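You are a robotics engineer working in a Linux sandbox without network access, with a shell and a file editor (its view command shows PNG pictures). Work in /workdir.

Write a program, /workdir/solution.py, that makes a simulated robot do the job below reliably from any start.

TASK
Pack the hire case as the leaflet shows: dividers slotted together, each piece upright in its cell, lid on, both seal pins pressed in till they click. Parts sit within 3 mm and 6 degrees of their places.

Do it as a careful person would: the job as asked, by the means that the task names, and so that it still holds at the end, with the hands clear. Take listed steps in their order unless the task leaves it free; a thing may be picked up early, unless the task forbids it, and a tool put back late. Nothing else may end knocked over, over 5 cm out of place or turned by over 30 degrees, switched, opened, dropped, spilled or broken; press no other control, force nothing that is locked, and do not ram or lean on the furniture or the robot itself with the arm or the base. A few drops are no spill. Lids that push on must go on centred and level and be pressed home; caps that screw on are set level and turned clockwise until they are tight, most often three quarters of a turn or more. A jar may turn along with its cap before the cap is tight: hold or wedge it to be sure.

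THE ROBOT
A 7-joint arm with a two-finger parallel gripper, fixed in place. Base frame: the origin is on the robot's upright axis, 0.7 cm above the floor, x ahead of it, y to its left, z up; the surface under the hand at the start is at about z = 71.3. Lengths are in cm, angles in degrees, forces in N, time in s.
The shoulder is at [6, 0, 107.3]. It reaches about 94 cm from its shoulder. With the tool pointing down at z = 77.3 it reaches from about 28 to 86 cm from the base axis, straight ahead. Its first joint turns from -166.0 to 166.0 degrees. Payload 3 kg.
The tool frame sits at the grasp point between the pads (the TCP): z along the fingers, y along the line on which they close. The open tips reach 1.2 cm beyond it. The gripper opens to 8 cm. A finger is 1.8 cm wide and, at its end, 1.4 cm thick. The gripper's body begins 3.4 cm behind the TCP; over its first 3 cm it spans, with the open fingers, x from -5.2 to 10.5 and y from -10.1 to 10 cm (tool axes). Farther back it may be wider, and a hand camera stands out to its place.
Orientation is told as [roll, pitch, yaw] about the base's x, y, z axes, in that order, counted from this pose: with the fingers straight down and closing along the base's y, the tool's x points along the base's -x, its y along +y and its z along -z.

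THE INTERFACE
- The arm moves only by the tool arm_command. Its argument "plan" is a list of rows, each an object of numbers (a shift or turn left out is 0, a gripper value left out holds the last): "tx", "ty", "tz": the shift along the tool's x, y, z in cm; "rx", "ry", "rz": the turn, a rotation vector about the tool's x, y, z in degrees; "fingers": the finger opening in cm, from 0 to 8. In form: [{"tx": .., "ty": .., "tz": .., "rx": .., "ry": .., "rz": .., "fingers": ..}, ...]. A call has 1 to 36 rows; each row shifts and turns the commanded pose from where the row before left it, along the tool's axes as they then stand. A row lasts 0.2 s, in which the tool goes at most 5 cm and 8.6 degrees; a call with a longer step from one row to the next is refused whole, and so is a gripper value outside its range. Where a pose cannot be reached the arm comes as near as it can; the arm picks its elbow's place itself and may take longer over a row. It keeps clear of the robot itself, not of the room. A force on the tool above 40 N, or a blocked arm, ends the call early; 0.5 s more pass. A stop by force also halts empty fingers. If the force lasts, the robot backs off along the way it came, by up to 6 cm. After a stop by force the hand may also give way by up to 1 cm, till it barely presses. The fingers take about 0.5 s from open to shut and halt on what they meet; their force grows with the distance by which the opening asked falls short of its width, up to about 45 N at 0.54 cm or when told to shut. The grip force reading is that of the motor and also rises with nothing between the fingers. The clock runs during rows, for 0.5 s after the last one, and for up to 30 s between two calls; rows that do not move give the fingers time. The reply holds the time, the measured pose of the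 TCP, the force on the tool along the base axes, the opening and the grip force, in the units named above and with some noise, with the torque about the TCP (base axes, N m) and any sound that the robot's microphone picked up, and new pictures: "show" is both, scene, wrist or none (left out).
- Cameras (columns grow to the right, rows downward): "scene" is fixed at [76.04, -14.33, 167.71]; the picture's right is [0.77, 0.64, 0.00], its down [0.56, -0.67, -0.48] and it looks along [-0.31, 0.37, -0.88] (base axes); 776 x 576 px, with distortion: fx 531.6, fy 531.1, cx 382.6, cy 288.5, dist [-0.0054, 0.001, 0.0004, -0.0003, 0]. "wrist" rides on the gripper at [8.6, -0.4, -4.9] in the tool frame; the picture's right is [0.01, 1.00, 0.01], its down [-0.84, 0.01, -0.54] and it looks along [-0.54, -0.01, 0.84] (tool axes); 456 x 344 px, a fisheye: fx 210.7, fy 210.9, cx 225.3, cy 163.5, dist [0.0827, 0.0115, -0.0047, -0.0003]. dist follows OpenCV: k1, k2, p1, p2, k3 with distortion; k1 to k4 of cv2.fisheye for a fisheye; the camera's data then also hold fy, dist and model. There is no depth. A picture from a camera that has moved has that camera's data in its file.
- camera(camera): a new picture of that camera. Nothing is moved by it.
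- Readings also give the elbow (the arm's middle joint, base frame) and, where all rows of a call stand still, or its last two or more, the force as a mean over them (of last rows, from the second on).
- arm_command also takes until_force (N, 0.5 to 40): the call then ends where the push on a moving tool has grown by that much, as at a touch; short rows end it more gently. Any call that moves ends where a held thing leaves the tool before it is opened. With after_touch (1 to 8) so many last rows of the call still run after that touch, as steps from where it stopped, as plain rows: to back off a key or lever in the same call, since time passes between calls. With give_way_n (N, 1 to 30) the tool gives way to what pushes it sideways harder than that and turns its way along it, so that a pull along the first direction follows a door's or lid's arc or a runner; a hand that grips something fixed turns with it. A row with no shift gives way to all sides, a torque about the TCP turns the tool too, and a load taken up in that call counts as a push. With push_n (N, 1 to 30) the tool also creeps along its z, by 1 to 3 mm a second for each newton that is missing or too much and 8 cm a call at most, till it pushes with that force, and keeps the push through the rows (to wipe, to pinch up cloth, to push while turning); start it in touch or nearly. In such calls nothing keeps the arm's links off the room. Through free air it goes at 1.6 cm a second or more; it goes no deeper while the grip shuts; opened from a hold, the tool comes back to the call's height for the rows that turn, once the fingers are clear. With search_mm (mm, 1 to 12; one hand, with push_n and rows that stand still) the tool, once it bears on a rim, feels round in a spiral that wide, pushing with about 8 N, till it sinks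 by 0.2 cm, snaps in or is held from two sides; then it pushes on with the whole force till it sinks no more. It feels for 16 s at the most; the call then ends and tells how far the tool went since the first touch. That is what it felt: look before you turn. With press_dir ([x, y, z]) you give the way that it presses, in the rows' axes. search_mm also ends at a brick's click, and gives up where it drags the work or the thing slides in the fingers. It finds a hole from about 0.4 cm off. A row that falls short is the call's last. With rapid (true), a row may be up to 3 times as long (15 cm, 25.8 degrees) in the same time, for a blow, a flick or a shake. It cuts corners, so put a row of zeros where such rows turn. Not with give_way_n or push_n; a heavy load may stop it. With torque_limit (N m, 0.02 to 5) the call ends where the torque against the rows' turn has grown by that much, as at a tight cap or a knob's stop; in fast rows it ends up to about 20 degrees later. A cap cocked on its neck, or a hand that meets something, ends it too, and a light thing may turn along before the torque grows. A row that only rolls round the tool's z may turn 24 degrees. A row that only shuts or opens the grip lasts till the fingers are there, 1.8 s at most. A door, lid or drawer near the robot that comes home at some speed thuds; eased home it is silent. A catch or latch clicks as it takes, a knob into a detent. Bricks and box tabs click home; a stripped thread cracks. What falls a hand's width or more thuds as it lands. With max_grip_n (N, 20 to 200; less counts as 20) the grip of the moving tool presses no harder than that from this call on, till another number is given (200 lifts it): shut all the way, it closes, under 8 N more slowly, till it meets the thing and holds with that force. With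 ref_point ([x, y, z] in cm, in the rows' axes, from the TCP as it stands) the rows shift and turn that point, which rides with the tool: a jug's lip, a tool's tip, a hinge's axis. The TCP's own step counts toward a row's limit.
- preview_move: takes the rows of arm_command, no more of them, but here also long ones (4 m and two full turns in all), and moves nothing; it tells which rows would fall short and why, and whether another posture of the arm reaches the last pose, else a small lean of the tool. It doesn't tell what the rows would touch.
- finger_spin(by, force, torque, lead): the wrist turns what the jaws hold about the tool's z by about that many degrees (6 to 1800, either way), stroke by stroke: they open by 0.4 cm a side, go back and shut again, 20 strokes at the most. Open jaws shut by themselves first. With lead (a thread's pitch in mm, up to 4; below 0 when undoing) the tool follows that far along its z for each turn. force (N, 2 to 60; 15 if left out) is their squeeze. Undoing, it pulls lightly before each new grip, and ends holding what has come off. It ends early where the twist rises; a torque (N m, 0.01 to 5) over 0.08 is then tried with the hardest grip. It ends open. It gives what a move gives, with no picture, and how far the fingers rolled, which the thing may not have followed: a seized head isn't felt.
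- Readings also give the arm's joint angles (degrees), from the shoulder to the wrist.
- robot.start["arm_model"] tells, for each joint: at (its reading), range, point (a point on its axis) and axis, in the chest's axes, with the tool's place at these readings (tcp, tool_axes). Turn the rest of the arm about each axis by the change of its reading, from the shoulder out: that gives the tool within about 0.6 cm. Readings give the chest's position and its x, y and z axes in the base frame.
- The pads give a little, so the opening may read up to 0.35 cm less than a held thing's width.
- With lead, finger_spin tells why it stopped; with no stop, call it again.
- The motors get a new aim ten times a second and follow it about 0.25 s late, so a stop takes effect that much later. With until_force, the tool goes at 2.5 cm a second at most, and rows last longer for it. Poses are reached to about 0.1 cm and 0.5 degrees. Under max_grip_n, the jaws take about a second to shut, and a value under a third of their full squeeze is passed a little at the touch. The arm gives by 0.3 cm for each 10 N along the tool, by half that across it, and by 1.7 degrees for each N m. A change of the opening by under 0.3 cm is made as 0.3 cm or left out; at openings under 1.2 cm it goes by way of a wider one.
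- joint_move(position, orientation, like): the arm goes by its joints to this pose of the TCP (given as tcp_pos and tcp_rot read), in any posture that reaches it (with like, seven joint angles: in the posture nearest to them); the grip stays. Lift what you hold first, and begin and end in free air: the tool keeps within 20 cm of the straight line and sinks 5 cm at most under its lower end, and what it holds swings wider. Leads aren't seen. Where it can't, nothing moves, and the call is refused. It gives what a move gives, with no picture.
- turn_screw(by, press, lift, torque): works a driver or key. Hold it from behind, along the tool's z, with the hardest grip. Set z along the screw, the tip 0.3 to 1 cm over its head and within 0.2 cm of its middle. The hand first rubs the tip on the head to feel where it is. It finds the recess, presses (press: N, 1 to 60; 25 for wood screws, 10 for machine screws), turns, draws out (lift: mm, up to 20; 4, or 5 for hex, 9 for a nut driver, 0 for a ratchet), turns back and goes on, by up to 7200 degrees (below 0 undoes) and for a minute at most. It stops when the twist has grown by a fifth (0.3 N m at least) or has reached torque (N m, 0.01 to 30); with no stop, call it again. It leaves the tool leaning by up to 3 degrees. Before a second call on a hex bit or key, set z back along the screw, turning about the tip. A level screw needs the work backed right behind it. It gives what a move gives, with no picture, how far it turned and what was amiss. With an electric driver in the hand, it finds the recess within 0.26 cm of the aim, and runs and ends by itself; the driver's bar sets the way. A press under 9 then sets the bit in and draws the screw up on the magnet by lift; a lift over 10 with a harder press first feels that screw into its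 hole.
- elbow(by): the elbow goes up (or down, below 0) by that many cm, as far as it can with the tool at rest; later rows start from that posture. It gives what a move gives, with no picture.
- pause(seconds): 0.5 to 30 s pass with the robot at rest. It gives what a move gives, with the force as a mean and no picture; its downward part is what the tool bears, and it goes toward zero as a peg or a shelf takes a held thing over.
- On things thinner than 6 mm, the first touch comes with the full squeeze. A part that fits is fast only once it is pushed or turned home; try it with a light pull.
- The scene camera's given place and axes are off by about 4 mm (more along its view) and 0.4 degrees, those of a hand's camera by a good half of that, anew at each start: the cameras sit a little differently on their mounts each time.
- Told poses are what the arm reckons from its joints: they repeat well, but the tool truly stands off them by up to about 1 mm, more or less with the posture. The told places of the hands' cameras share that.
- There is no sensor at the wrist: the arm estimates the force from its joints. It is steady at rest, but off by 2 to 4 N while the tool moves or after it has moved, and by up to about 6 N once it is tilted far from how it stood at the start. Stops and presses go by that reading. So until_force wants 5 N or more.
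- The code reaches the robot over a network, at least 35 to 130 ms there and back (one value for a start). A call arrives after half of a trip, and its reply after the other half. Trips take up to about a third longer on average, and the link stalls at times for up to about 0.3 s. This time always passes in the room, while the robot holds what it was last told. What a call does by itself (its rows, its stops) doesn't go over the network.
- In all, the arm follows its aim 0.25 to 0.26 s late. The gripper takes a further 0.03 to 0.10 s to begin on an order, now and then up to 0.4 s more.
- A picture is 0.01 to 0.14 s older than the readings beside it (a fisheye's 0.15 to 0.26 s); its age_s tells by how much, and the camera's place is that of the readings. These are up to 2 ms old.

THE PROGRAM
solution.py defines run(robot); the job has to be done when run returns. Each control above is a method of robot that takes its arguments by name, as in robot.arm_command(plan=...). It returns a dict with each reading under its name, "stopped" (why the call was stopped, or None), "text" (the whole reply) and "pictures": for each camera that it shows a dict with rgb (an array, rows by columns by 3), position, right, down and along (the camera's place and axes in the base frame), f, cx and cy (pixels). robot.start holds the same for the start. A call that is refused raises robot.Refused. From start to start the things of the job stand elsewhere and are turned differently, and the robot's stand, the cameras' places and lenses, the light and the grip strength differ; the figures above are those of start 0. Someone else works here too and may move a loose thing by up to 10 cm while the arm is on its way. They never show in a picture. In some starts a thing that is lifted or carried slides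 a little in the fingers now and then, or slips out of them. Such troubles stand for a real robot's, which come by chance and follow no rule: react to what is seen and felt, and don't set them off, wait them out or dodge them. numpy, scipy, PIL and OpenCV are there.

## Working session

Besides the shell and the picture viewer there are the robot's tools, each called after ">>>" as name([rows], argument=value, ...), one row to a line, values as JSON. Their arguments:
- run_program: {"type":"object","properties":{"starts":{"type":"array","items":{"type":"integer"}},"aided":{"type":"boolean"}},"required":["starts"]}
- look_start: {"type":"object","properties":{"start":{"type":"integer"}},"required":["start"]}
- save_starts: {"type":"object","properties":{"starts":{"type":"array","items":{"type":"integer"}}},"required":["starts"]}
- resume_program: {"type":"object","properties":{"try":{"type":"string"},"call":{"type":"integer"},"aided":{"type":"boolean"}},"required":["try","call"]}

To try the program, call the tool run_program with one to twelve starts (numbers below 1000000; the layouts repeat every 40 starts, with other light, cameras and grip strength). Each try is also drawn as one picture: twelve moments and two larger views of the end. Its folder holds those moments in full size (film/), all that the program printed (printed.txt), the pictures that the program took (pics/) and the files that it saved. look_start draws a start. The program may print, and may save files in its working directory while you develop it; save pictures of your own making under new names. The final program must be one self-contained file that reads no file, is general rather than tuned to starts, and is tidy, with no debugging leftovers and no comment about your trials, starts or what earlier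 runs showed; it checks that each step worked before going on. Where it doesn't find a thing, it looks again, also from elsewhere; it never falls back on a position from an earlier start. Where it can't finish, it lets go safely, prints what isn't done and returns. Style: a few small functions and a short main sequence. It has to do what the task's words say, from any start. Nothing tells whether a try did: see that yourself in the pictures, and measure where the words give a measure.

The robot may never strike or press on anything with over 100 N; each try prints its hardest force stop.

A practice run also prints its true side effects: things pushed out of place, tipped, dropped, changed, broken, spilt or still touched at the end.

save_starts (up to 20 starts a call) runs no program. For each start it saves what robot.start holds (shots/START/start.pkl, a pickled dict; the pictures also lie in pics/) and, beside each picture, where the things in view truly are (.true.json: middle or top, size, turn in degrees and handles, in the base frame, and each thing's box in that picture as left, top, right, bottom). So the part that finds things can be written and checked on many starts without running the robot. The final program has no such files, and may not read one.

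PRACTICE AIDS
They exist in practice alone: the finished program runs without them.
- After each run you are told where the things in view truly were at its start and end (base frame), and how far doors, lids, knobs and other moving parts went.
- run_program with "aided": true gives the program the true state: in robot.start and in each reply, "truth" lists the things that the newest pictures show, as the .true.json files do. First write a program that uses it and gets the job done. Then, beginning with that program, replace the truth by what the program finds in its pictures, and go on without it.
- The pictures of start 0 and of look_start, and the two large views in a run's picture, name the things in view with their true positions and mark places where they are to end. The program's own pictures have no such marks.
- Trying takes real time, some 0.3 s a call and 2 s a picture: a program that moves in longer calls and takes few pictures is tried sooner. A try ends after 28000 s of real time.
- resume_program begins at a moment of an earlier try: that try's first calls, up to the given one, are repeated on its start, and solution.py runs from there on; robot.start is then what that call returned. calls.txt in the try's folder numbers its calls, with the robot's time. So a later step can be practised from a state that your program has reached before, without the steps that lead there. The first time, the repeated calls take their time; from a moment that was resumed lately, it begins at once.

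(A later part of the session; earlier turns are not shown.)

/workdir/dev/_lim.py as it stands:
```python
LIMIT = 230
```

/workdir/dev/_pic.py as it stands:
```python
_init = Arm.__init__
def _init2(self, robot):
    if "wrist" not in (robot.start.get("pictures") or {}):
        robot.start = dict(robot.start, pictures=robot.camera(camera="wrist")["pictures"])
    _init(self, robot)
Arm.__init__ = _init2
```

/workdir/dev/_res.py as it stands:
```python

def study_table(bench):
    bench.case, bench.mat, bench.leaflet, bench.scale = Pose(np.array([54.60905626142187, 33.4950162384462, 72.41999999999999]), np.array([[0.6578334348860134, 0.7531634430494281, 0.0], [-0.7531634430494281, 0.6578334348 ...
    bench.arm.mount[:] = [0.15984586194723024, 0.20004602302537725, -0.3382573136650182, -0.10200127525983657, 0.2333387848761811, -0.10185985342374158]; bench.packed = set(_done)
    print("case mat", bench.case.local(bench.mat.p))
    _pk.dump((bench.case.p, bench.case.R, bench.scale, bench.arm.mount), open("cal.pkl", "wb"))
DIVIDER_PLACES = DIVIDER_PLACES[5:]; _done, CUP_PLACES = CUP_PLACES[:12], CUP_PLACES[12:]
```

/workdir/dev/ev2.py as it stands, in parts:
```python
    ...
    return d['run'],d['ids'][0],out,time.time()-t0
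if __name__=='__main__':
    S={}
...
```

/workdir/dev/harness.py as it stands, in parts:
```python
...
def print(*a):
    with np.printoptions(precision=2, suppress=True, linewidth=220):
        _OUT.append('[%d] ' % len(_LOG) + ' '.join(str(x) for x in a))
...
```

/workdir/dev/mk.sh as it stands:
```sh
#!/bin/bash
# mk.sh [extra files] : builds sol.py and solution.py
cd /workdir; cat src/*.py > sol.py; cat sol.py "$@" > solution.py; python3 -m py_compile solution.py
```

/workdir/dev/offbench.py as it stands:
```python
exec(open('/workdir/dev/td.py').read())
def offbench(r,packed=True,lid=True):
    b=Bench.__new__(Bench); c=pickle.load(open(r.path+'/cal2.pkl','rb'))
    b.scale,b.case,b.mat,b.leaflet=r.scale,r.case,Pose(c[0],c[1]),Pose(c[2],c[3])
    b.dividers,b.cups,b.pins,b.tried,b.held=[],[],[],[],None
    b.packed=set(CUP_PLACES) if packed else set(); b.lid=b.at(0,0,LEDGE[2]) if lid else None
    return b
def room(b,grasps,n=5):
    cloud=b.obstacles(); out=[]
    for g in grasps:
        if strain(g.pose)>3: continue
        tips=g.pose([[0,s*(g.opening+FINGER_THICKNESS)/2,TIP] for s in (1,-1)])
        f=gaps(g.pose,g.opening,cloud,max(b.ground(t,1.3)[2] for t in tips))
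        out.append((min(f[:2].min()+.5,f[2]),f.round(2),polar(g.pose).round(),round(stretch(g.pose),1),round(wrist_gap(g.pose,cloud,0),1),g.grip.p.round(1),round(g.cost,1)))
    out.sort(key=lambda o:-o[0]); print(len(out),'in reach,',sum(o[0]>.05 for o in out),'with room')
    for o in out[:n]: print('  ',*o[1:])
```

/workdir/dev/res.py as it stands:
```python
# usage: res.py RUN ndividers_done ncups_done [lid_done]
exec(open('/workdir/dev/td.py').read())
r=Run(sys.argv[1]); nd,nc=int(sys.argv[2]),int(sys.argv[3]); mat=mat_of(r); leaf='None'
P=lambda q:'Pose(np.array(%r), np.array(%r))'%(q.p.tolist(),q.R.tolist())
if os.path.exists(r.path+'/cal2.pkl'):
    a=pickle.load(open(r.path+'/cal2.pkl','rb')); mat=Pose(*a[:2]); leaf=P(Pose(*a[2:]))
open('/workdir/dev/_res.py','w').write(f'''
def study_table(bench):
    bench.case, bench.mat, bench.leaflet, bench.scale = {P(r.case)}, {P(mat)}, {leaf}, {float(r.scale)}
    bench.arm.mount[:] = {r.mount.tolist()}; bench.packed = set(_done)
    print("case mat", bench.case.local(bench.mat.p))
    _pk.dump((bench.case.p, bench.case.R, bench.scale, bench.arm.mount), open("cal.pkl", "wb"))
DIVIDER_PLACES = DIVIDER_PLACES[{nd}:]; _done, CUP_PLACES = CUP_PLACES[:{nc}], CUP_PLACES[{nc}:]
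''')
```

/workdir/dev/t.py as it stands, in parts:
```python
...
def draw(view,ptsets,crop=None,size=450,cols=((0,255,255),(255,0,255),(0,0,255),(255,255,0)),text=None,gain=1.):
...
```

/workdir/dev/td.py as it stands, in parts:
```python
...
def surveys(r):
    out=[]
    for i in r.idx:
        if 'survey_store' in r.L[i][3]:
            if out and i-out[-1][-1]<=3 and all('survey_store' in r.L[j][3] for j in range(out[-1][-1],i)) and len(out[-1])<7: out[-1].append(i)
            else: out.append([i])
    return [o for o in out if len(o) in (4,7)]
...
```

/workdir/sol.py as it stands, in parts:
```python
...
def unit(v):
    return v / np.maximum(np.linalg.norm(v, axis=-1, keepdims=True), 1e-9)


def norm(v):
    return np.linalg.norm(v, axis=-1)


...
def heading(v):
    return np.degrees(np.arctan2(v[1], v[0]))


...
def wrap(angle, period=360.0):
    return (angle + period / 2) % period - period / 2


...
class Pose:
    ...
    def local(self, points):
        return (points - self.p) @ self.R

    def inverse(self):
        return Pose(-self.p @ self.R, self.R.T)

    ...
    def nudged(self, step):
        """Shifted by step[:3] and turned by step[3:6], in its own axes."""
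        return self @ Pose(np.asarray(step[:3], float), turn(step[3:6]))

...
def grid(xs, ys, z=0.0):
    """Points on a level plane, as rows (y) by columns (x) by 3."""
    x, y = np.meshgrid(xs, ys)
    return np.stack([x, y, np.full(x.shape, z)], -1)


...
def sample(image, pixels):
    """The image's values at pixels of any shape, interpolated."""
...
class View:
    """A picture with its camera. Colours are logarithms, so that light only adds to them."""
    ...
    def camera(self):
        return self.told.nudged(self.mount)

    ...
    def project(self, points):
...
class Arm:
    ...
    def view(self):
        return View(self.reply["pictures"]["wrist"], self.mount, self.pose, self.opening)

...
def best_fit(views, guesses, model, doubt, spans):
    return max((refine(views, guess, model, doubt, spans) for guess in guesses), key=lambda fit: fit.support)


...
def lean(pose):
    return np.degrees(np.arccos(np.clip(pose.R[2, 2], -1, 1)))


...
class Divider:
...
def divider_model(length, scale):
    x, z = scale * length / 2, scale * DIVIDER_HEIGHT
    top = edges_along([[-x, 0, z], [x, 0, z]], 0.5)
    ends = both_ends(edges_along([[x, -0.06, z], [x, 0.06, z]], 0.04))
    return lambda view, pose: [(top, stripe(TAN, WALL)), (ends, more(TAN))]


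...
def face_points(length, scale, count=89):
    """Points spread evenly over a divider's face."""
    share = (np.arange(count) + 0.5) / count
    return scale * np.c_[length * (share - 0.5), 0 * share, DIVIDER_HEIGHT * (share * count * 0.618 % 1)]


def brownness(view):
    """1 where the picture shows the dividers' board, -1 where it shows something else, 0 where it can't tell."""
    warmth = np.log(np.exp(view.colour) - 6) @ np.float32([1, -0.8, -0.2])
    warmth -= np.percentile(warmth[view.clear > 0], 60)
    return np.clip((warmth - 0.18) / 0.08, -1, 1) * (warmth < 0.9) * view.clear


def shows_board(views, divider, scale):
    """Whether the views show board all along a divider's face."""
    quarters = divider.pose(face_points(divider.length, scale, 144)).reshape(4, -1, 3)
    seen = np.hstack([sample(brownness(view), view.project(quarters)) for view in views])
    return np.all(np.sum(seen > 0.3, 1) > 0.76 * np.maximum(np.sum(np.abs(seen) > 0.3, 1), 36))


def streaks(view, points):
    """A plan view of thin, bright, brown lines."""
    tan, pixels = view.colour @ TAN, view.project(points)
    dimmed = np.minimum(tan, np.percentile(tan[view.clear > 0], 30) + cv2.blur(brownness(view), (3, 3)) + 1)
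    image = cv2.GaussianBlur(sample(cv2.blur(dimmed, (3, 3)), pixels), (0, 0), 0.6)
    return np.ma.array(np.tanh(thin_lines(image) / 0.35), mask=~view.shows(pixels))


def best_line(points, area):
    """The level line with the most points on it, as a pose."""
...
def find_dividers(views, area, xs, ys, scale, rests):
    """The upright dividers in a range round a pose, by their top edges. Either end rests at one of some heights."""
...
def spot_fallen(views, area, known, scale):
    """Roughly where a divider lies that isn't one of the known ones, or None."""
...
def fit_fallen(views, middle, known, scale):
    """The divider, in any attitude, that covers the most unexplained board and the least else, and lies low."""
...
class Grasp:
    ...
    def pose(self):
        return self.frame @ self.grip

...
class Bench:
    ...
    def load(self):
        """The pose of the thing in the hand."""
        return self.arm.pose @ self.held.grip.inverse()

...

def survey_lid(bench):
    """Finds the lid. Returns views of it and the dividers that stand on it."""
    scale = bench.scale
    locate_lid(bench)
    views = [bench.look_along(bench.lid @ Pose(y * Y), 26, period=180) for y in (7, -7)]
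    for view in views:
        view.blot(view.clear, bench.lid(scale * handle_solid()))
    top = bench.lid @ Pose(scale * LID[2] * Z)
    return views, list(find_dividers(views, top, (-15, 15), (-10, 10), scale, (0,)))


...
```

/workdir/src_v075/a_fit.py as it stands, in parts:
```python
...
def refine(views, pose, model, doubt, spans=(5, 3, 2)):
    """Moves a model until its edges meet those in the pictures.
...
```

>>> resume_program(try="075_start234", call=82, aided=true)

```text
start 234: the program ran to its end; ended at 264 s after 0 calls; force stops 0; side effects: none; picture: runs/077_start234/film.png
truly, at the start (base frame, cm): long divider middle [20.8, 56.4, 74.8], turned 141.0 degrees; long divider middle [22.4, 58.4, 74.8], turned 141.0 degrees; short divider middle [15.4, 48.9, 74.8], turned 141.0 degrees; short divider middle [17.5, 50.9, 74.8], turned 142.0 degrees; short divider middle [20.0, 52.5, 74.8], turned 141.0 degrees; shot glass middle [63.2, 25.0, 75.8], turned -69.0 degrees; shot glass middle [51.5, 26.1, 75.8], turned -159.0 degrees; shot glass middle [68.0, 30.5, 75.8], turned -160.0 degrees; shot glass middle [78.5, 42.9, 75.6], turned 73.0 degrees; votive glass middle [74.8, 6.7, 75.4], turned 26.0 degrees; votive glass middle [63.1, 11.4, 75.7], turned 179.0 degrees; votive glass middle [44.0, 27.9, 75.7], turned -2.0 degrees; votive glass middle [56.0, 17.9, 75.7], turned -136.0 degrees; sauce pot middle [81.2, 18.8, 75.7], turned 34.0 degrees; sauce pot middle [73.3, 19.8, 75.7], turned 37.0 degrees; sauce pot middle [87.4, 23.3, 75.4], turned 137.0 degrees
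truly, at the end (base frame, cm): long divider middle [53.8, 48.6, 75.2], turned 141.0 degrees; long divider middle [22.4, 58.3, 75.6], turned 141.0 degrees; short divider middle [15.4, 48.9, 74.8], turned 141.0 degrees; short divider middle [17.5, 50.9, 74.8], turned 142.0 degrees; short divider middle [20.0, 52.5, 74.8], turned 141.0 degrees; shot glass middle [63.2, 25.0, 75.8], turned -69.0 degrees; shot glass middle [51.5, 26.1, 75.8], turned -159.0 degrees; shot glass middle [68.0, 30.5, 75.8], turned -160.0 degrees; shot glass middle [78.5, 42.9, 75.6], turned 73.0 degrees; votive glass middle [74.8, 6.7, 75.4], turned 26.0 degrees; votive glass middle [63.1, 11.4, 75.7], turned 179.0 degrees; votive glass middle [44.0, 27.9, 75.7], turned -2.0 degrees; votive glass middle [56.0, 17.9, 75.7], turned -136.0 degrees; sauce pot middle [81.2, 18.8, 75.7], turned 34.0 degrees; sauce pot middle [73.3, 19.8, 75.7], turned 37.0 degrees; sauce pot middle [87.4, 23.3, 75.4], turned 137.0 degrees
clock: 263.5
tcp_pos: [48.78, 42.98, 88.79]
tcp_rot: [0.1, -4.3, 50.8]
ft_force: [0.5, -1.0, -0.3]
mean force: [0.53, -0.66, -0.1]
wrist_torque: [-0.01, -0.04, 0.15]
width: 7.99
grasp_force: 0.0
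joint angles: [61.6, 23.4, -16.7, 118.2, 12.0, 35.6, -13.9]
elbow: [17.5, 16.32, 133.21]
joints allow a turn about the tool's z of: [160.0, -240.0]
chest position: [0.0, 0.01, 107.31]
chest axes: [[1.0, 0.0, 0.0], [0.0, 1.0, 0.0], [0.0, 0.0, 1.0]]
```

```bash
cd /workdir && python3 dev/res.py 076_start234 1 0 && echo "LIMIT = 150" > dev/_lim.py && dev/mk.sh dev/_res.py dev/_pic.py dev/_lim.py dev/harness.py
```

```text
(no output)
```

>>> resume_program(try="075_start234", call=82, aided=true)

```text
start 234: the program ran to its end; ended at 627 s after 150 calls; force stops 0; side effects: none; picture: runs/078_start234/film.png
truly, at the start (base frame, cm): long divider middle [20.8, 56.4, 74.8], turned 141.0 degrees; long divider middle [22.4, 58.4, 74.8], turned 141.0 degrees; short divider middle [15.4, 48.9, 74.8], turned 141.0 degrees; short divider middle [17.5, 50.9, 74.8], turned 142.0 degrees; short divider middle [20.0, 52.5, 74.8], turned 141.0 degrees; shot glass middle [63.2, 25.0, 75.8], turned -69.0 degrees; shot glass middle [51.5, 26.1, 75.8], turned -159.0 degrees; shot glass middle [68.0, 30.5, 75.8], turned -160.0 degrees; shot glass middle [78.5, 42.9, 75.6], turned 73.0 degrees; votive glass middle [74.8, 6.7, 75.4], turned 26.0 degrees; votive glass middle [63.1, 11.4, 75.7], turned 179.0 degrees; votive glass middle [44.0, 27.9, 75.7], turned -2.0 degrees; votive glass middle [56.0, 17.9, 75.7], turned -136.0 degrees; sauce pot middle [81.2, 18.8, 75.7], turned 34.0 degrees; sauce pot middle [73.3, 19.8, 75.7], turned 37.0 degrees; sauce pot middle [87.4, 23.3, 75.4], turned 137.0 degrees
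truly, at the end (base frame, cm): long divider middle [53.9, 48.6, 75.2], turned 141.0 degrees; long divider middle [50.1, 43.9, 75.2], turned 141.0 degrees; short divider middle [52.1, 46.3, 75.2], turned 51.0 degrees; short divider middle [47.4, 50.1, 75.2], turned 51.0 degrees; short divider middle [20.0, 52.5, 74.8], turned 141.0 degrees; shot glass middle [63.2, 25.0, 75.8], turned -69.0 degrees; shot glass middle [51.5, 26.1, 75.8], turned -159.0 degrees; shot glass middle [68.0, 30.5, 75.8], turned -160.0 degrees; shot glass middle [78.5, 43.0, 75.6], turned 73.0 degrees; votive glass middle [74.9, 6.7, 75.4], turned 26.0 degrees; votive glass middle [63.1, 11.4, 75.7], turned 179.0 degrees; votive glass middle [44.0, 27.9, 75.7], turned -2.0 degrees; votive glass middle [56.0, 17.9, 75.7], turned -136.0 degrees; sauce pot middle [81.2, 18.8, 75.7], turned 34.0 degrees; sauce pot middle [73.3, 19.8, 75.7], turned 37.0 degrees; sauce pot middle [87.4, 23.3, 75.4], turned 136.0 degrees
plan=rows, show="none" if poses[first + 36:] else show, **guard)
    ~~~~~~~~~~~~~^^^^^^^^^^^^^^^^^^^^^^^^^^^^^^^^^^^^^^^^^^^^^^^^^^^^^^^^^^^^^^^^^^^^^^^^^^^^^^^^
  File "solution.py", line 342, in _command
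    self._read(getattr(self.robot, name)(**arguments))
               ~~~~~~~~~~~~~~~~~~~~~~~~~^^^^^^^^^^^^^
  File "solution.py", line 2556, in call
    if len(_LOG) > LIMIT: raise RuntimeError("call limit")
                          ^^^^^^^^^^^^^^^^^^^^^^^^^^^^^^^^
RuntimeError: call limit

cpu 16 calls 151 pics 50
```

```bash
cd /workdir && cut -c1-200 runs/078_start234/out.txt | head -70
```

```text
[1] case mat [-2.84 -4.46  0.  ]
[8] cups [('vo', 42.2, -16.2, 11, 0.7), ('vo', 5.4, -19.2, 0, 0.7), ('vo', 21.0, -19.4, 0, 0.69), ('vo', 30.6, -19.8, 0, 0.67), ('sa', 33.2, -7.0, 0, 0.73), ('sa', 31.5, 13.9, 12, 0.7), ('sa', 41.3, 4
[11] pin [ -7.93 -20.28   1.05] 69 87 0.96
[13] pin [-10.62 -16.43   1.01] 26 90 1.0
[15] lid [-34.05   8.32  -0.25] 11 2.0 0.86
[20] store [-34.05   8.32  -0.25] [(23.4, -30.7, -9.4, 0.6), (17.4, -28.8, -15.3, 0.0), (17.4, -30.0, -21.0, 0.0), (17.4, -29.7, -18.1, 0.0)] 4
[23] divider 23.4 grasp [-1.75  0.    3.73] 1.6 relook [0.25 0.01 0.  ] 0.88
[36]   caught [ 0.34 -0.06  3.2 ]
[37]   caught [ 0.29 -0.01  3.22]
[38]   down [ 0.3  -0.02  3.22] [-0.1   0.8  -0.22] 0.19
[40]   down [ 0.4  -0.04  3.2 ] [-0.1   0.8  -0.22] 0.19
[42]   down [ 0.17 -0.04  3.24] [-0.2   0.7  -0.12] 0.19
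[44]   down [ 0.51 -0.02  3.25] [-0.1   0.3  -0.23] 0.19
[46]   down [0.1  0.02 3.28] [-0.1   0.4  -0.13] 0.19
[51]   down [0.1  0.01 1.12] [ 0.06 -0.46 -0.1 ] 0.19
[62]   caught [0.37 0.02 3.37]
[64]   down [0.27 0.06 1.96] [-0.    0.16  0.26] 0.3
[66]   down [0.26 0.05 1.95] [ 0.   -0.04  0.16] 0.3
[68]   down [0.03 0.08 1.97] [ 0.   -0.04  0.16] 0.3
[70]   down [0.26 0.01 1.95] [ 0.   -0.14  0.06] 0.3
[72]   down [-0.09  0.1   2.  ] [ 0.   -0.04  0.16] 0.3
[77]   down [ 0.06  0.01 -0.15] [ 0.06 -0.5  -0.22] 0.3
[90]   down [ 0.43  0.01 -0.35] [ 0.   -0.04  0.03] 0.3
[94]   seen [-0.08 -0.01 -0.03] [ 0.   -0.16  0.03] 0.97
[96] lid [-34.08   8.41  -0.28] 11 1.9 0.8
[101] store [-34.08   8.41  -0.28] [(17.4, -30.1, -20.9, 0.0), (17.4, -28.9, -15.3, 0.0), (17.4, -29.7, -18.1, 0.0)] 3
[104] divider 17.4 grasp [0.   0.   3.73] 1.6 relook [ 0.02 -0.04  0.  ] 1.0
[119]   down [ 0.04  0.04 -0.06] [-0.   -0.1  -0.04] 0.24
[123]   seen [ 0.03 -0.08 -0.03] [ 0.   -0.02  0.22] 1.0
[125] lid [-34.09   8.38  -0.28] 11 1.8 0.81
[130] store [-34.09   8.38  -0.28] [(17.4, -28.8, -15.3, 0.0), (17.4, -29.7, -18.1, 0.0)] 2
[133] divider 17.4 grasp [0.   0.   3.73] 1.6 relook [-0.01 -0.04  0.  ] 1.0
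[148]   down [-0.06 -0.03 -0.02] [-0.3  0.2 -0.1] 0.24
[151] Traceback (most recent call last):
  File "solution.py", line 2518, in run
    step(bench)
    ~~~~^^^^^^^
  File "solution.py", line 1939, in pack_dividers
    persist(bench, bring_divider, divider_is_in, *place)
    ~~~~~~~^^^^^^^^^^^^^^^^^^^^^^^^^^^^^^^^^^^^^^^^^^^^^
  File "solution.py", line 2492, in persist
    if is_in(bench, *place):
       ~~~~~^^^^^^^^^^^^^^^
  File "solution.py", line 1915, in divider_is_in
    views = [bench.look_along(top.nudged([0, 0, 0, 0, 0, 90]), 19, slant, 180) for slant in (3, 32)]
             ~~~~~~~~~~~~~~~~^^^^^^^^^^^^^^^^^^^^^^^^^^^^^^^^^^^^^^^^^^^^^^^^^
  File "solution.py", line 1350, in look_along
    return self.look_at(frame.p, distance, wrap(frame.yaw - outward(frame.p) - middle, period) + middle, slant)
           ~~~~~~~~~~~~^^^^^^^^^^^^^^^^^^^^^^^^^^^^^^^^^^^^^^^^^^^^^^^^^^^^^^^^^^^^^^^^^^^^^^^^^^^^^^^^^^^^^^^^
  File "solution.py", line 1344, in look_at
    return self.look_from(pose, fingers)
           ~~~~~~~~~~~~~~^^^^^^^^^^^^^^^
  File "solution.py", line 1335, in look_from
    self.go(pose, fingers, show="wrist")
    ~~~~~~~^^^^^^^^^^^^^^^^^^^^^^^^^^^^^
  File "solution.py", line 1327, in go
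    self.arm.follow(self.route(pose, lowest) + rest, fingers, show)
    ~~~~~~~~~~~~~~~^^^^^^^^^^^^^^^^^^^^^^^^^^^^^^^^^^^^^^^^^^^^^^^^
  File "solution.py", line 357, in follow
    self._command("arm_command", plan=rows, show="none" if poses[first + 36:] else show, **guard)
    ~~~~~~~~~~~~~^^^^^^^^^^^^^^^^^^^^^^^^^^^^^^^^^^^^^^^^^^^^^^^^^^^^^^^^^^^^^^^^^^^^^^^^^^^^^^^^
  File "solution.py", line 342, in _command
    self._read(getattr(self.robot, name)(**arguments))
               ~~~~~~~~~~~~~~~~~~~~~~~~~^^^^^^^^^^^^^
  File "solution.py", line 2556, in call
    if len(_LOG) > LIMIT: raise RuntimeError("call limit")
                          ^^^^^^^^^^^^^^^^^^^^^^^^^^^^^^^^
RuntimeError: call limit

[151] Stopped because call limit. Not done: dividers, pieces, lid, seal pins.
```

```bash
cd /workdir && cat src/a_fit.py | sed -n 60,159p; cat > /tmp/q14.py <<'E'
exec(open('/workdir/dev/offbench.py').read())
r=Run('078_start234'); r0=Run('076_start234'); b=offbench(r0,False,False); s=b.scale
T=[t for t in r.L[19][2]['truth'] if 'long' in t['name'] and r.case.local(np.array(t['centre']))[0]<-15][0]
print({k:v for k,v in T.items() if k!='box'}); print('true middle',r.case.local(np.array(T['centre'])))
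def V(n):
    f='/workdir/runs/075_start234/pics/%03d_wrist'%n; d=json.load(open(f+'.json')); d['rgb']=cv2.imread(f+'.png')[...,::-1].copy()
    ref=r.view(19); eye=ref.tool.inverse()@ref.told; v=View(d,r.mount); return View(d,r.mount,v.told@eye.inverse(),8)
ns=sorted(int(f.split('/')[-1][:3]) for f in glob.glob('/workdir/runs/075_start234/pics/*_wrist.png'))
P={n:np.array(json.load(open('/workdir/runs/075_start234/pics/%03d_wrist.json'%n))['position']) for n in ns}
for k,n in enumerate(ns):
    if norm(P[n]-P[92])<.5 and n>92 and k+4<len(ns):
        views=[V(j) for j in ns[k:k+3]]; close=[V(j) for j in ns[k+3:k+5]]
        ds=[d for d in find_dividers(views,b.store,(-26,20),(-17,17),s,(0,CLIP_HEIGHT)) if d.length==LONG]
        for d in ds:
            m=divider_model(LONG,s)
            f=refine(close,d.pose,m,(0.15,0.2,0,0,0,1),(3,2))
            g=refine(views,d.pose,m,(1,0.3,.5,0,3,1),(5,3,2)); h=refine(close,g.pose,m,(0.15,0.2,0,0,0,1),(3,2))
            print(ns[k:k+5],r.case.local(d.pose(s*1.925*Z)).round(2),round(lean(d.pose),1),'relook %.2f sup %.2f'%(norm(f.pose.p-d.pose.p),f.support),'| free',r.case.local(g.pose(s*1.925*Z)).round(2),round(lean(g.pose),1),'sup %.2f relook %.2f sup %.2f'%(g.support,norm(h.pose.p-g.pose.p),h.support))
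        if not ds: print(ns[k:k+5],'none')
E
python3 /tmp/q14.py
```

```text
    return np.vstack(parts)


def unhidden(view, pose, edges, solids):
    """Those of a thing's edges that the solids don't cover."""
    mask = np.ones_like(view.clear)
    for solid in solids:
        view.blot(mask, solid)
    return edges[sample(mask, view.project(pose(edges[:, 0]))) > 0.99]


def edge_pixels(view, edges):
    """Where edges appear, and their normals towards the thing."""
    ends = view.project(edges)
    along = unit(ends[..., 1, :] - ends[..., 0, :])
    return ends[..., 0, :], along[..., ::-1] * [1, -1]


def alignment(view, pixels, normals):
    """From 1 where the picture has edges with these normals to -1 where its edges run across them."""
    return np.real(sample(view.grain, pixels) @ [1, -1j] * (normals @ [1, 1j]) ** 2)


def find_edges(view, edges, contrast, span):
    """The best step in colour within span pixels of each edge: pixels, normals and strengths."""
    pixels, normals = edge_pixels(view, edges)
    offsets = np.arange(-span - 5, span + 5.1, 0.25)
    line = pixels[:, None] + offsets[:, None] * normals[:, None]
    aside = normals[:, None, ::-1] * [1, -1]
    colours = np.mean([sample(view.colour, line + k * aside) for k in (-1, 0, 1)], 0)
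    zoom = view.data["f"] * np.sum(1 / norm(edges[:, 0] - view.told.p)) / max(len(edges), 1)
    steps = contrast(ndimage.gaussian_filter1d(colours[:, 6:] - colours[:, :-6], 1.0, axis=1), zoom)
    before, here, after, offsets = steps[:, 16:-18], steps[:, 17:-17], steps[:, 18:-16], offsets[20:-20]
    peaks = np.where((here >= before) & (here > after), np.maximum(here, 0), 0)
    best = np.arange(len(edges)), np.argmax(np.sqrt(peaks) / (1 + (offsets / span) ** 2), 1)
    bend = np.minimum(before - 2 * here + after, -1e-9)
    found = offsets[best[1]] + np.clip((before - after) / bend, -1, 1)[best] / 8
    return pixels + found[:, None] * normals, normals, peaks[best]


@dataclass
class Fit:
    pose: Pose
    growth: float       # the thing's size against the model's
    support: float      # the share of the edges in view that are where the model has them


def refine(views, pose, model, doubt, spans=(5, 3, 2)):
    """Moves a model until its edges meet those in the pictures.

    model(view, pose) lists (edges, contrast). doubt tells how unsure the start is: three shifts
    and three turns in the thing's axes, then, if wanted, its growth and the hand camera's mount.
    """
    doubt = np.pad(np.array(doubt, float), (0, 13 - len(doubt)))
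    spread = np.diag(doubt)[:, doubt > 0]
    mount, first_mount = views[0].mount, views[0].mount.copy()

    def apply(free):
        values = spread @ free
        mount[:] = first_mount + values[7:]
        return pose.nudged(values), 1 + values[6]

    def misses(free):
        placed, growth = apply(free)
        return np.concatenate([np.sum((view.project(placed(points * growth)) - pixels) * normals, 1)
                               for view, points, pixels, normals in matches])

    def cost(free):
        miss = misses(free) / (0.25 * span)
        return np.r_[np.sign(miss) * np.sqrt(np.log1p(miss ** 2)), free]

    free = np.zeros(spread.shape[1])
    for span in spans:
        (placed, growth), matches, in_view = apply(free), [], 0
        for view in views:
            parts, slack = [], np.clip(20 / norm(view.camera.p - placed.p), 1, 2)
            for edges, contrast in model(view, placed):
                edges = edges[view.shows(view.project(placed(edges[:, 0] * growth)))]
                pixels, normals, strength = find_edges(view, placed(edges * growth), contrast, slack * span)
                parts.append([values[strength > 0.03] for values in (edges[:, 0], pixels, normals / slack)])
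                in_view += len(edges)
            matches.append((view, *map(np.vstack, zip(*parts))))
        free = least_squares(cost, free, method="lm", ftol=1e-3).x
    return Fit(*apply(free), np.sum(np.abs(misses(free)) < 0.9) / max(in_view, 12))


def best_fit(views, guesses, model, doubt, spans):
    return max((refine(views, guess, model, doubt, spans) for guess in guesses), key=lambda fit: fit.support)


def maximise(score, spread, count, rounds):
    """A narrowing random search round zero, for a score of many guesses at once. Returns the best score and guess."""
    random, kept = np.random.default_rng(0), min(count // 10, 20)
    guesses = spread * random.normal(size=(count, len(spread)))
    for share in np.geomspace(0.4, 0.02, rounds):
        scores = score(guesses)
        best = guesses[np.argsort(-scores)[:kept]]
        changes = share * random.normal(size=(12 * kept, len(spread))) * spread
        guesses = np.vstack([best, np.repeat(best, 12, 0) + changes])
    return scores.max(), best[0]
{'name': 'long divider', 'centre': [22.4, 58.3, 75.6], 'size': [23.6, 0.3, 3.9], 'yaw': 141.0, 'tilt': 6, 'foot_top_z': [72.8, 78.4]}
true middle [-30.61   -9.317   2.79 ]
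[138, 139, 140, 142, 144] none
[166, 167, 168, 170, 172] none
[193, 195, 196, 198, 199] none
[223, 224, 225, 227, 228] none
[249, 250, 251, 252, 253] none
[277, 278, 279, 280, 281] none
[318, 319, 320, 321, 322] none
[349, 350, 351, 352, 353] none
```

```bash
cd /workdir && python3 - <<'E'
src=open('/tmp/q14.py').read()
open('/tmp/q14h.py','w').write(src[:src.index('for k,n in enumerate')])
E
cat > /tmp/q15.py <<'E'
exec(open('/tmp/q14h.py').read())
for k,n in enumerate(ns):
    if norm(P[n]-P[92])<.5 and k+5<len(ns) and n<260:
        views=[V(j) for j in ns[k:k+3]]; close=[V(j) for j in ns[k+3:k+6]]; lidv=[V(j) for j in ns[k-2:k]]
        ds=list(find_dividers(views,b.store,(-26,20),(-17,17),s,(0,CLIP_HEIGHT)))
        print(ns[k:k+6],[d.length for d in ds])
        spot=spot_fallen(lidv+views,b.store,ds,s)
        if spot:
            f=fit_fallen(lidv+views+close,spot,ds,s)
            print('   fallen',f.length,r.case.local(f.pose(s*1.925*Z)).round(2),'lean',round(lean(f.pose),1),'axes',(f.pose.R[2]).round(2))
            m=divider_model(f.length,s)
            g=refine(views+close,f.pose,m,(.5,.3,.5,0,3,1),(5,3,2)); print('   refit',r.case.local(g.pose(s*1.925*Z)).round(2),round(lean(g.pose),1),round(g.support,2))
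E
python3 /tmp/q15.py
```

```text
{'name': 'long divider', 'centre': [22.4, 58.3, 75.6], 'size': [23.6, 0.3, 3.9], 'yaw': 141.0, 'tilt': 6, 'foot_top_z': [72.8, 78.4]}
true middle [-30.61   -9.317   2.79 ]
[56, 58, 59, 61, 63, 71] [23.4, 23.4, 17.4, 17.4, 17.4]
[92, 93, 94, 97, 98, 106] [23.4, 17.4, 17.4, 17.4]
[138, 139, 140, 142, 144, 145] [17.4, 17.4, 17.4, 17.4]
  stray score 0.16
[166, 167, 168, 170, 172, 173] [17.4, 17.4, 17.4, 17.4]
[193, 195, 196, 198, 199, 200] [17.4, 17.4, 17.4, 17.4]
  stray score 0.15
[223, 224, 225, 227, 228, 229] [17.4, 17.4, 17.4]
  stray score 0.85
   fallen 23.4 [-30.17  -9.29   2.71] lean 3.6 axes [-0.05  0.05  1.  ]
   refit [-30.43  -9.41   2.66] 4.9 0.92
[249, 250, 251, 252, 253, 255] [17.4, 17.4, 17.4]
  stray score 0.85
   fallen 23.4 [-30.42  -9.3    2.72] lean 6.8 axes [-0.06  0.1   0.99]
   refit [-30.51  -9.25   2.63] 7.2 0.93
```

```bash
cd /workdir; cat > /tmp/q16.py <<'E'
exec(open('/tmp/q14h.py').read())
area=b.store; scale=s; rests=(0,CLIP_HEIGHT)
for ids in ((138,139,140),(166,167,168),(193,195,196),(223,224,225),(249,250,251)):
    views=[V(j) for j in ids]; print(ids)
    points = area(grid(np.arange(-26,20, 0.1), np.arange(-17,17, 0.1), scale * DIVIDER_HEIGHT))
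    image = np.ma.stack([streaks(view, points) for view in views]).mean(0).filled(0)
    bright = points[(image > 0.15) & (image > 1.2 * cv2.blur(image, (7, 7)))]
    seats = [((a + b) / 2, heading([2 * CLIP_X, a - b])) for a, b in product(rests, repeat=2)]
    for _ in range(8):
        line = best_line(bright, area)
        x, y, _ = line.local(bright).T
        run = np.sort(x[np.abs(y) < 0.2])
        run = max(np.split(run, np.nonzero(np.diff(run) > 1.3)[0] + 1), key=len)
        bright = bright[np.abs(y) > 0.7]
        mid=r.case.local(line(run.mean()*X))
        if abs(mid[1]+9.3)>2: continue
        print('  line',mid.round(1),round(wrap(line.yaw-r.case.yaw,180),1),len(run),round(np.ptp(run),1))
        for length in (LONG,SHORT):
            middles = np.linspace(run[0] + scale * length / 2, run[-1] - scale * length / 2, 3)[[1, 0, 2]]
            guesses = [line.nudged([x, 0, z, 0, tilt, 0]) for z, tilt in seats for x in middles]
            for doubt in ((1, 0.3, 0, 0, 0, 1),(1,.3,.4,0,3,1)):
                fit = best_fit(views, guesses, divider_model(length, scale), doubt, (5, 3, 2))
                print('     ',length,r.case.local(fit.pose(s*1.925*Z)).round(2),round(lean(fit.pose),1),round(fit.support,2),shows_board(views, Divider(length, fit.pose), scale))
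E
python3 /tmp/q16.py
```

```text
{'name': 'long divider', 'centre': [22.4, 58.3, 75.6], 'size': [23.6, 0.3, 3.9], 'yaw': 141.0, 'tilt': 6, 'foot_top_z': [72.8, 78.4]}
true middle [-30.61   -9.317   2.79 ]
(138, 139, 140)
  line [-29.9  -9.3   0. ] -1.0 666 24.8
      23.4 [-30.22  -9.45   2.53] 5.3 0.88 False
      23.4 [-30.57  -9.47   2.63] 4.0 0.91 False
      17.4 [-31.26  -9.45   2.63] 5.3 0.81 True
      17.4 [-27.46  -9.47   2.42] 3.7 0.96 False
(166, 167, 168)
  line [-29.8  -9.3   0. ] -1.0 656 24.8
      23.4 [-30.43  -9.47   2.61] 5.3 0.88 False
      23.4 [-30.51  -9.47   2.62] 4.0 0.93 False
      17.4 [-31.09  -9.45   2.61] 5.3 0.86 True
      17.4 [-27.45  -9.47   2.41] 3.8 0.95 False
(193, 195, 196)
  line [-30.1  -9.3   0. ] -1.0 697 24.8
      23.4 [-30.23  -9.45   2.53] 5.3 0.88 False
      23.4 [-30.56  -9.47   2.64] 3.9 0.93 False
      17.4 [-31.12  -9.44   2.61] 5.3 0.85 True
      17.4 [-27.46  -9.47   2.42] 3.8 0.96 False
(223, 224, 225)
  line [-30.2  -9.3   0. ] -1.0 734 24.8
      23.4 [-30.21  -9.47   2.59] 5.3 0.88 False
      23.4 [-30.55  -9.49   2.67] 3.9 0.92 False
      17.4 [-27.39  -9.57   2.6 ] 5.3 0.85 False
      17.4 [-27.43  -9.49   2.45] 3.8 0.96 False
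(249, 250, 251)
  line [-31.   -9.2   0. ] -0.5 682 24.9
      23.4 [-30.18  -9.46   2.59] 5.3 0.88 False
      23.4 [-30.55  -9.47   2.65] 4.0 0.91 False
      17.4 [-27.38  -9.56   2.61] 5.3 0.84 False
      17.4 [-27.42  -9.47   2.44] 3.8 0.96 False
```

```bash
cd /workdir && cat > /tmp/q17.py <<'E'
exec(open('/tmp/q14h.py').read())
views=[V(j) for j in (138,139,140)]
ims=[]
for tilt in (5.3,-5.3):
    g=r.case.nudged([-30.4,-9.45,.65,0,tilt,0]); f=refine(views,g,divider_model(LONG,s),(1,.3,0,0,0,1)); print(tilt,f.support)
    if f.support<.8: continue
    q=f.pose(face_points(LONG,s,144)).reshape(4,-1,3)
    for v in views:
        seen=sample(brownness(v),v.project(q)); ray=unit(f.pose.local(v.camera.p))
        print('  facing %.2f'%abs(ray[1]),(seen>.3).sum(1),(abs(seen)>.3).sum(1))
        ims.append(draw(v,[q],True,700))
cv2.imwrite('/tmp/a.png',np.vstack([i[230:470] for i in ims]))
E
python3 /tmp/q17.py; grep -n "shows_board" src/*.py
```

```text
{'name': 'long divider', 'centre': [22.4, 58.3, 75.6], 'size': [23.6, 0.3, 3.9], 'yaw': 141.0, 'tilt': 6, 'foot_top_z': [72.8, 78.4]}
true middle [-30.61   -9.317   2.79 ]
5.3 0.875
  facing 0.15 [18 20 24 22] [32 33 33 31]
  facing 0.46 [16 31 29  5] [19 35 33  8]
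  facing 0.64 [30 31 32 13] [32 33 35 16]
-5.3 0.45
src/d_parts.py:44:def shows_board(views, divider, scale):
src/d_parts.py:84:            if fit.support > 0.48 and shows_board(views, Divider(length, fit.pose), scale):
src/g_dividers.py:30:    kept = [d for d in bench.dividers if not d.fallen and shows_board(views, d, scale)]
src/g_dividers.py:42:        print("  fallen", fallen.length, bench.case.local(fallen.pose.p), round(lean(fallen.pose)), shows_board(close, fallen, scale))  #D
src/g_dividers.py:43:        if not shows_board(close, replace(fallen, length=0.8 * fallen.length), scale):
```

View /tmp/a.png

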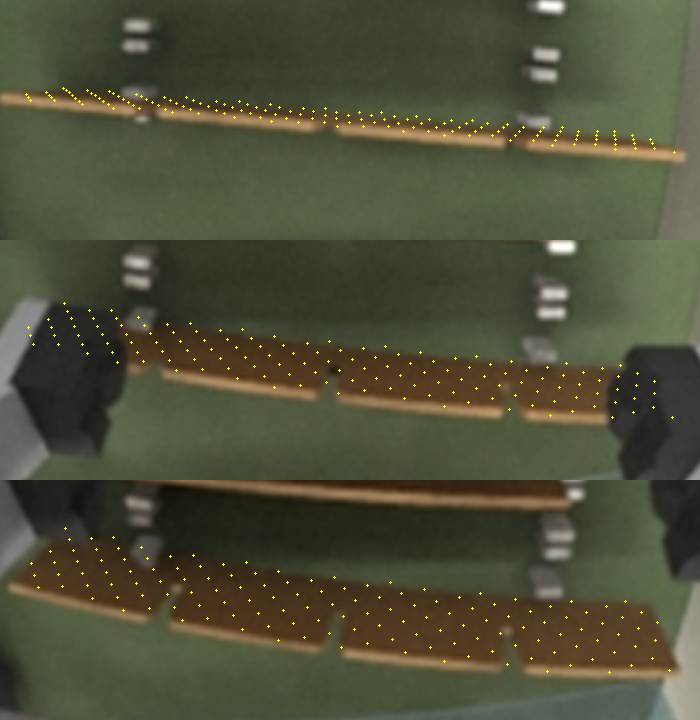

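```bash
cd /workdir && nproc && cat > /tmp/q18.py <<'E'
import os; os.environ['OMP_NUM_THREADS']='1'; os.environ['OPENBLAS_NUM_THREADS']='1'
exec(open('/workdir/dev/offbench.py').read())
cv2.setNumThreads(1)
from multiprocessing import Pool
def cands(views,area,scale,T):
    points = area(grid(np.arange(-26,20, 0.1), np.arange(-17,17, 0.1), scale * DIVIDER_HEIGHT))
    image = np.ma.stack([streaks(view, points) for view in views]).mean(0).filled(0)
    bright = points[(image > 0.15) & (image > 1.2 * cv2.blur(image, (7, 7)))]
    seats = [((a + b) / 2, heading([2 * CLIP_X, a - b])) for a, b in product((0,CLIP_HEIGHT), repeat=2)]
    out=[]; br=[brownness(v) for v in views]
    for _ in range(8):
        line = best_line(bright, area)
        x, y, _ = line.local(bright).T
        run = np.sort(x[np.abs(y) < 0.2])
        run = max(np.split(run, np.nonzero(np.diff(run) > 1.3)[0] + 1), key=len)
        bright = bright[np.abs(y) > 0.7]; pair=[]
        for length in (LONG, SHORT) * int(len(run) > 70 and np.ptp(run) > 0.7 * SHORT):
            middles = np.linspace(run[0] + scale * length / 2, run[-1] - scale * length / 2, 3)[[1, 0, 2]]
            guesses = [line.nudged([x, 0, z, 0, tilt, 0]) for z, tilt in seats for x in middles]
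            fit = best_fit(views, guesses, divider_model(length, scale), (1, 0.3, 0, 0, 0, 1), (5, 3, 2))
            q=fit.pose(face_points(length,scale,144)); mid=fit.pose(scale*1.925*Z)
            t=min(T,key=lambda t:norm(np.array(t['centre'])-mid)) if T else None
            pair.append(dict(length=length,sup=fit.support,seen=np.array([sample(b,v.project(q)) for b,v in zip(br,views)]),facing=np.array([abs(unit(fit.pose.local(v.camera.p))[1]) for v in views]),
                 err=fit.pose.local(np.array(t['centre']))-scale*1.925*Z if t else np.full(3,99.),name=t['name'] if t else '',tilt=t['tilt'] if t else 0,loc=area.local(mid),run=np.ptp(run)))
        if pair: out.append(pair)
    return out
def one(name):
    res=[]
    try:
        r=Run(name); b=offbench(r); S=surveys(r)
        for k,o in enumerate([[i for i in r.idx if r.L[i][3].endswith('survey_store/look_along/look_at/look_from/go/follow/_command')]]):
            groups=[]
            for i in o:
                if groups and all('survey_lid' not in r.L[j][3] for j in range(groups[-1][-1],i)): groups[-1].append(i)
                else: groups.append([i])
        for k,g in enumerate(groups):
            if len(g)<3: continue
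            T={}
            for i in g[:3]:
                for t in r.L[i][2].get('truth') or []:
                    if 'divider' in t['name'] and r.case.local(np.array(t['centre']))[0]<-15: T[tuple(t['centre'])]=t
            T=list(T.values())
            if not T: continue
            odd=any(t['tilt']>2 for t in T)
            if not (odd and k in (0,2,4,6) or k==hash(name)%5): continue
            res.append((name,g[:3],T,cands([r.view(i) for i in g[:3]],b.store,b.scale,T)))
    except Exception as e: print(name,'ERR',repr(e))
    return res
if __name__=='__main__':
    names=[f.split('/')[-2] for f in sorted(glob.glob('/workdir/runs/*/cal2.pkl'))][::-1]; R=[]; t0=time.time()
    with Pool(os.cpu_count() if os.cpu_count()<5 else 4) as P:
        for k,x in enumerate(P.imap(one,names)):
            R+=x
            if time.time()-t0>480: break
    pickle.dump(R,open('/tmp/cands.pkl','wb')); print(k,len(R))
E
time python3 /tmp/q18.py
```

```text
2
192 130
real	2m0.309s
user	3m53.186s
sys	0m1.088s
```

```bash
cd /workdir && cat > /tmp/q19.py <<'E'
import pickle,numpy as np,collections,sys
sys.path.insert(0,'/workdir'); from sol import *
R=pickle.load(open('/tmp/cands.pkl','rb')); zs=face_points(LONG,1,144)[:,2]
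print(len(R),len({x[0] for x in R}),collections.Counter(x[0][:3] for x in R))
def ratio(c,w,zmin):
    seen=c['seen']*(zs>zmin); W=w(c['facing']); W=(W/W.mean())[:,None]
    a=((seen>.3)*W).reshape(3,4,-1).sum((0,2)); n=((abs(seen)>.3)*W).reshape(3,4,-1).sum((0,2))
    return (a/np.maximum(n,36*(zs>zmin).mean())).min()
V={'old':(lambda f:f*0+1,-1),'facing':(lambda f:f,-1),'facing2':(lambda f:f*f,-1),'facing z.5':(lambda f:f,.5),'facing z.8':(lambda f:f,.8),'plain z.5':(lambda f:f*0+1,.5)}
def good(c): return ('long' in c['name'])==(c['length']==LONG) and abs(c['err'][0])<1 and abs(c['err'][1])<.5 and abs(c['err'][2])<.5 and c['tilt']<12
C=[(n,g,c) for n,g,T,P in R for pair in P for c in pair if c['sup']>.48]
for k,(w,z) in V.items():
    G=sorted((round(ratio(c,w,z),2),n,g[0],c['tilt']) for n,g,c in C if good(c))
    # wrong ones that matter: not a SHORT on a long one
    B=sorted(((round(ratio(c,w,z),2),n,g[0],c['length'],c['name'][:5],c['tilt'],c['err'].round(1).tolist()) for n,g,c in C if not good(c) and not (c['length']==SHORT and 'long' in c['name'] and abs(c['err'][1])<.5 and c['tilt']<12)),reverse=True)
    print(k,len(G),len(B),'\n  good low',[float(x[0]) for x in G[:14]],'\n  bad high',[float(x[0]) for x in B[:14]])
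    if k in('old','facing z.5'):
        print('    ',G[:4])
        for x in B[:8]: print('    ',x)
E
python3 /tmp/q19.py
```

```text
130 125 Counter({'042': 14, '062': 13, '051': 13, '045': 13, '070': 12, '066': 12, '041': 12, '038': 11, '067': 8, '046': 6, '064': 4, '047': 4, '061': 3, '065': 2, '076': 1, '060': 1, '053': 1})
old 428 340 
  good low [0.62, 0.77, 0.85, 0.86, 0.86, 0.86, 0.87, 0.88, 0.88, 0.89, 0.9, 0.9, 0.9, 0.9] 
  bad high [0.99, 0.99, 0.98, 0.98, 0.97, 0.96, 0.94, 0.94, 0.55, 0.55, 0.54, 0.52, 0.52, 0.52]
     [(np.float64(0.62), '062_start154', 128, 0), (np.float64(0.77), '066_start164', 38, 0), (np.float64(0.85), '067_start164', 105, 0), (np.float64(0.86), '042_start103', 32, 0)]
     (np.float64(0.99), '047_start121', 74, 17.4, 'short', 0, [1.1, -2.1, 0.0])
     (np.float64(0.99), '045_start121', 44, 17.4, 'short', 0, [1.1, -2.1, 0.0])
     (np.float64(0.98), '051_start129', 87, 17.4, 'short', 0, [1.4, -1.8, 0.0])
     (np.float64(0.98), '051_start127', 32, 17.4, 'long ', 0, [-1.3, 2.8, -0.0])
     (np.float64(0.97), '046_start87', 32, 17.4, 'long ', 0, [1.0, -2.6, 0.0])
     (np.float64(0.96), '042_start104', 50, 17.4, 'long ', 0, [2.0, -1.7, 0.0])
     (np.float64(0.94), '038_start90', 63, 17.4, 'long ', 0, [1.3, -1.8, -0.0])
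     (np.float64(0.94), '038_start90', 63, 17.4, 'long ', 0, [-1.2, 1.8, -0.0])
facing 428 340 
  good low [0.44, 0.49, 0.51, 0.78, 0.8, 0.8, 0.81, 0.85, 0.85, 0.86, 0.86, 0.87, 0.87, 0.87] 
  bad high [1.0, 0.99, 0.97, 0.97, 0.96, 0.95, 0.94, 0.9, 0.62, 0.62, 0.58, 0.56, 0.55, 0.54]
facing2 428 340 
  good low [0.18, 0.24, 0.31, 0.58, 0.74, 0.76, 0.77, 0.78, 0.79, 0.81, 0.84, 0.85, 0.85, 0.85] 
  bad high [1.0, 0.99, 0.97, 0.97, 0.96, 0.95, 0.94, 0.89, 0.72, 0.7, 0.63, 0.62, 0.62, 0.62]
facing z.5 428 340 
  good low [0.45, 0.46, 0.54, 0.76, 0.83, 0.84, 0.85, 0.88, 0.88, 0.88, 0.88, 0.88, 0.89, 0.89] 
  bad high [1.0, 0.99, 0.98, 0.97, 0.96, 0.94, 0.94, 0.93, 0.64, 0.63, 0.63, 0.61, 0.6, 0.57]
     [(np.float64(0.45), '038_start90', 63, 0), (np.float64(0.46), '066_start167', 32, 0), (np.float64(0.54), '042_start104', 50, 0), (np.float64(0.76), '041_start91', 39, 0)]
     (np.float64(1.0), '045_start121', 44, 17.4, 'short', 0, [1.1, -2.1, 0.0])
     (np.float64(0.99), '047_start121', 74, 17.4, 'short', 0, [1.1, -2.1, 0.0])
     (np.float64(0.98), '051_start127', 32, 17.4, 'long ', 0, [-1.3, 2.8, -0.0])
     (np.float64(0.97), '051_start129', 87, 17.4, 'short', 0, [1.4, -1.8, 0.0])
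     (np.float64(0.96), '046_start87', 32, 17.4, 'long ', 0, [1.0, -2.6, 0.0])
     (np.float64(0.94), '042_start104', 50, 17.4, 'long ', 0, [2.0, -1.7, 0.0])
     (np.float64(0.94), '038_start90', 63, 17.4, 'long ', 0, [1.3, -1.8, -0.0])
     (np.float64(0.93), '038_start90', 63, 17.4, 'long ', 0, [-1.2, 1.8, -0.0])
facing z.8 428 340 
  good low [0.47, 0.47, 0.55, 0.72, 0.86, 0.87, 0.88, 0.88, 0.89, 0.89, 0.9, 0.9, 0.91, 0.91] 
  bad high [1.0, 0.99, 0.99, 0.97, 0.97, 0.95, 0.94, 0.93, 0.66, 0.63, 0.63, 0.62, 0.62, 0.61]
plain z.5 428 340 
  good low [0.63, 0.83, 0.88, 0.88, 0.89, 0.9, 0.9, 0.9, 0.91, 0.91, 0.92, 0.92, 0.92, 0.92] 
  bad high [0.99, 0.99, 0.99, 0.98, 0.97, 0.96, 0.96, 0.95, 0.57, 0.57, 0.56, 0.55, 0.55, 0.53]
```

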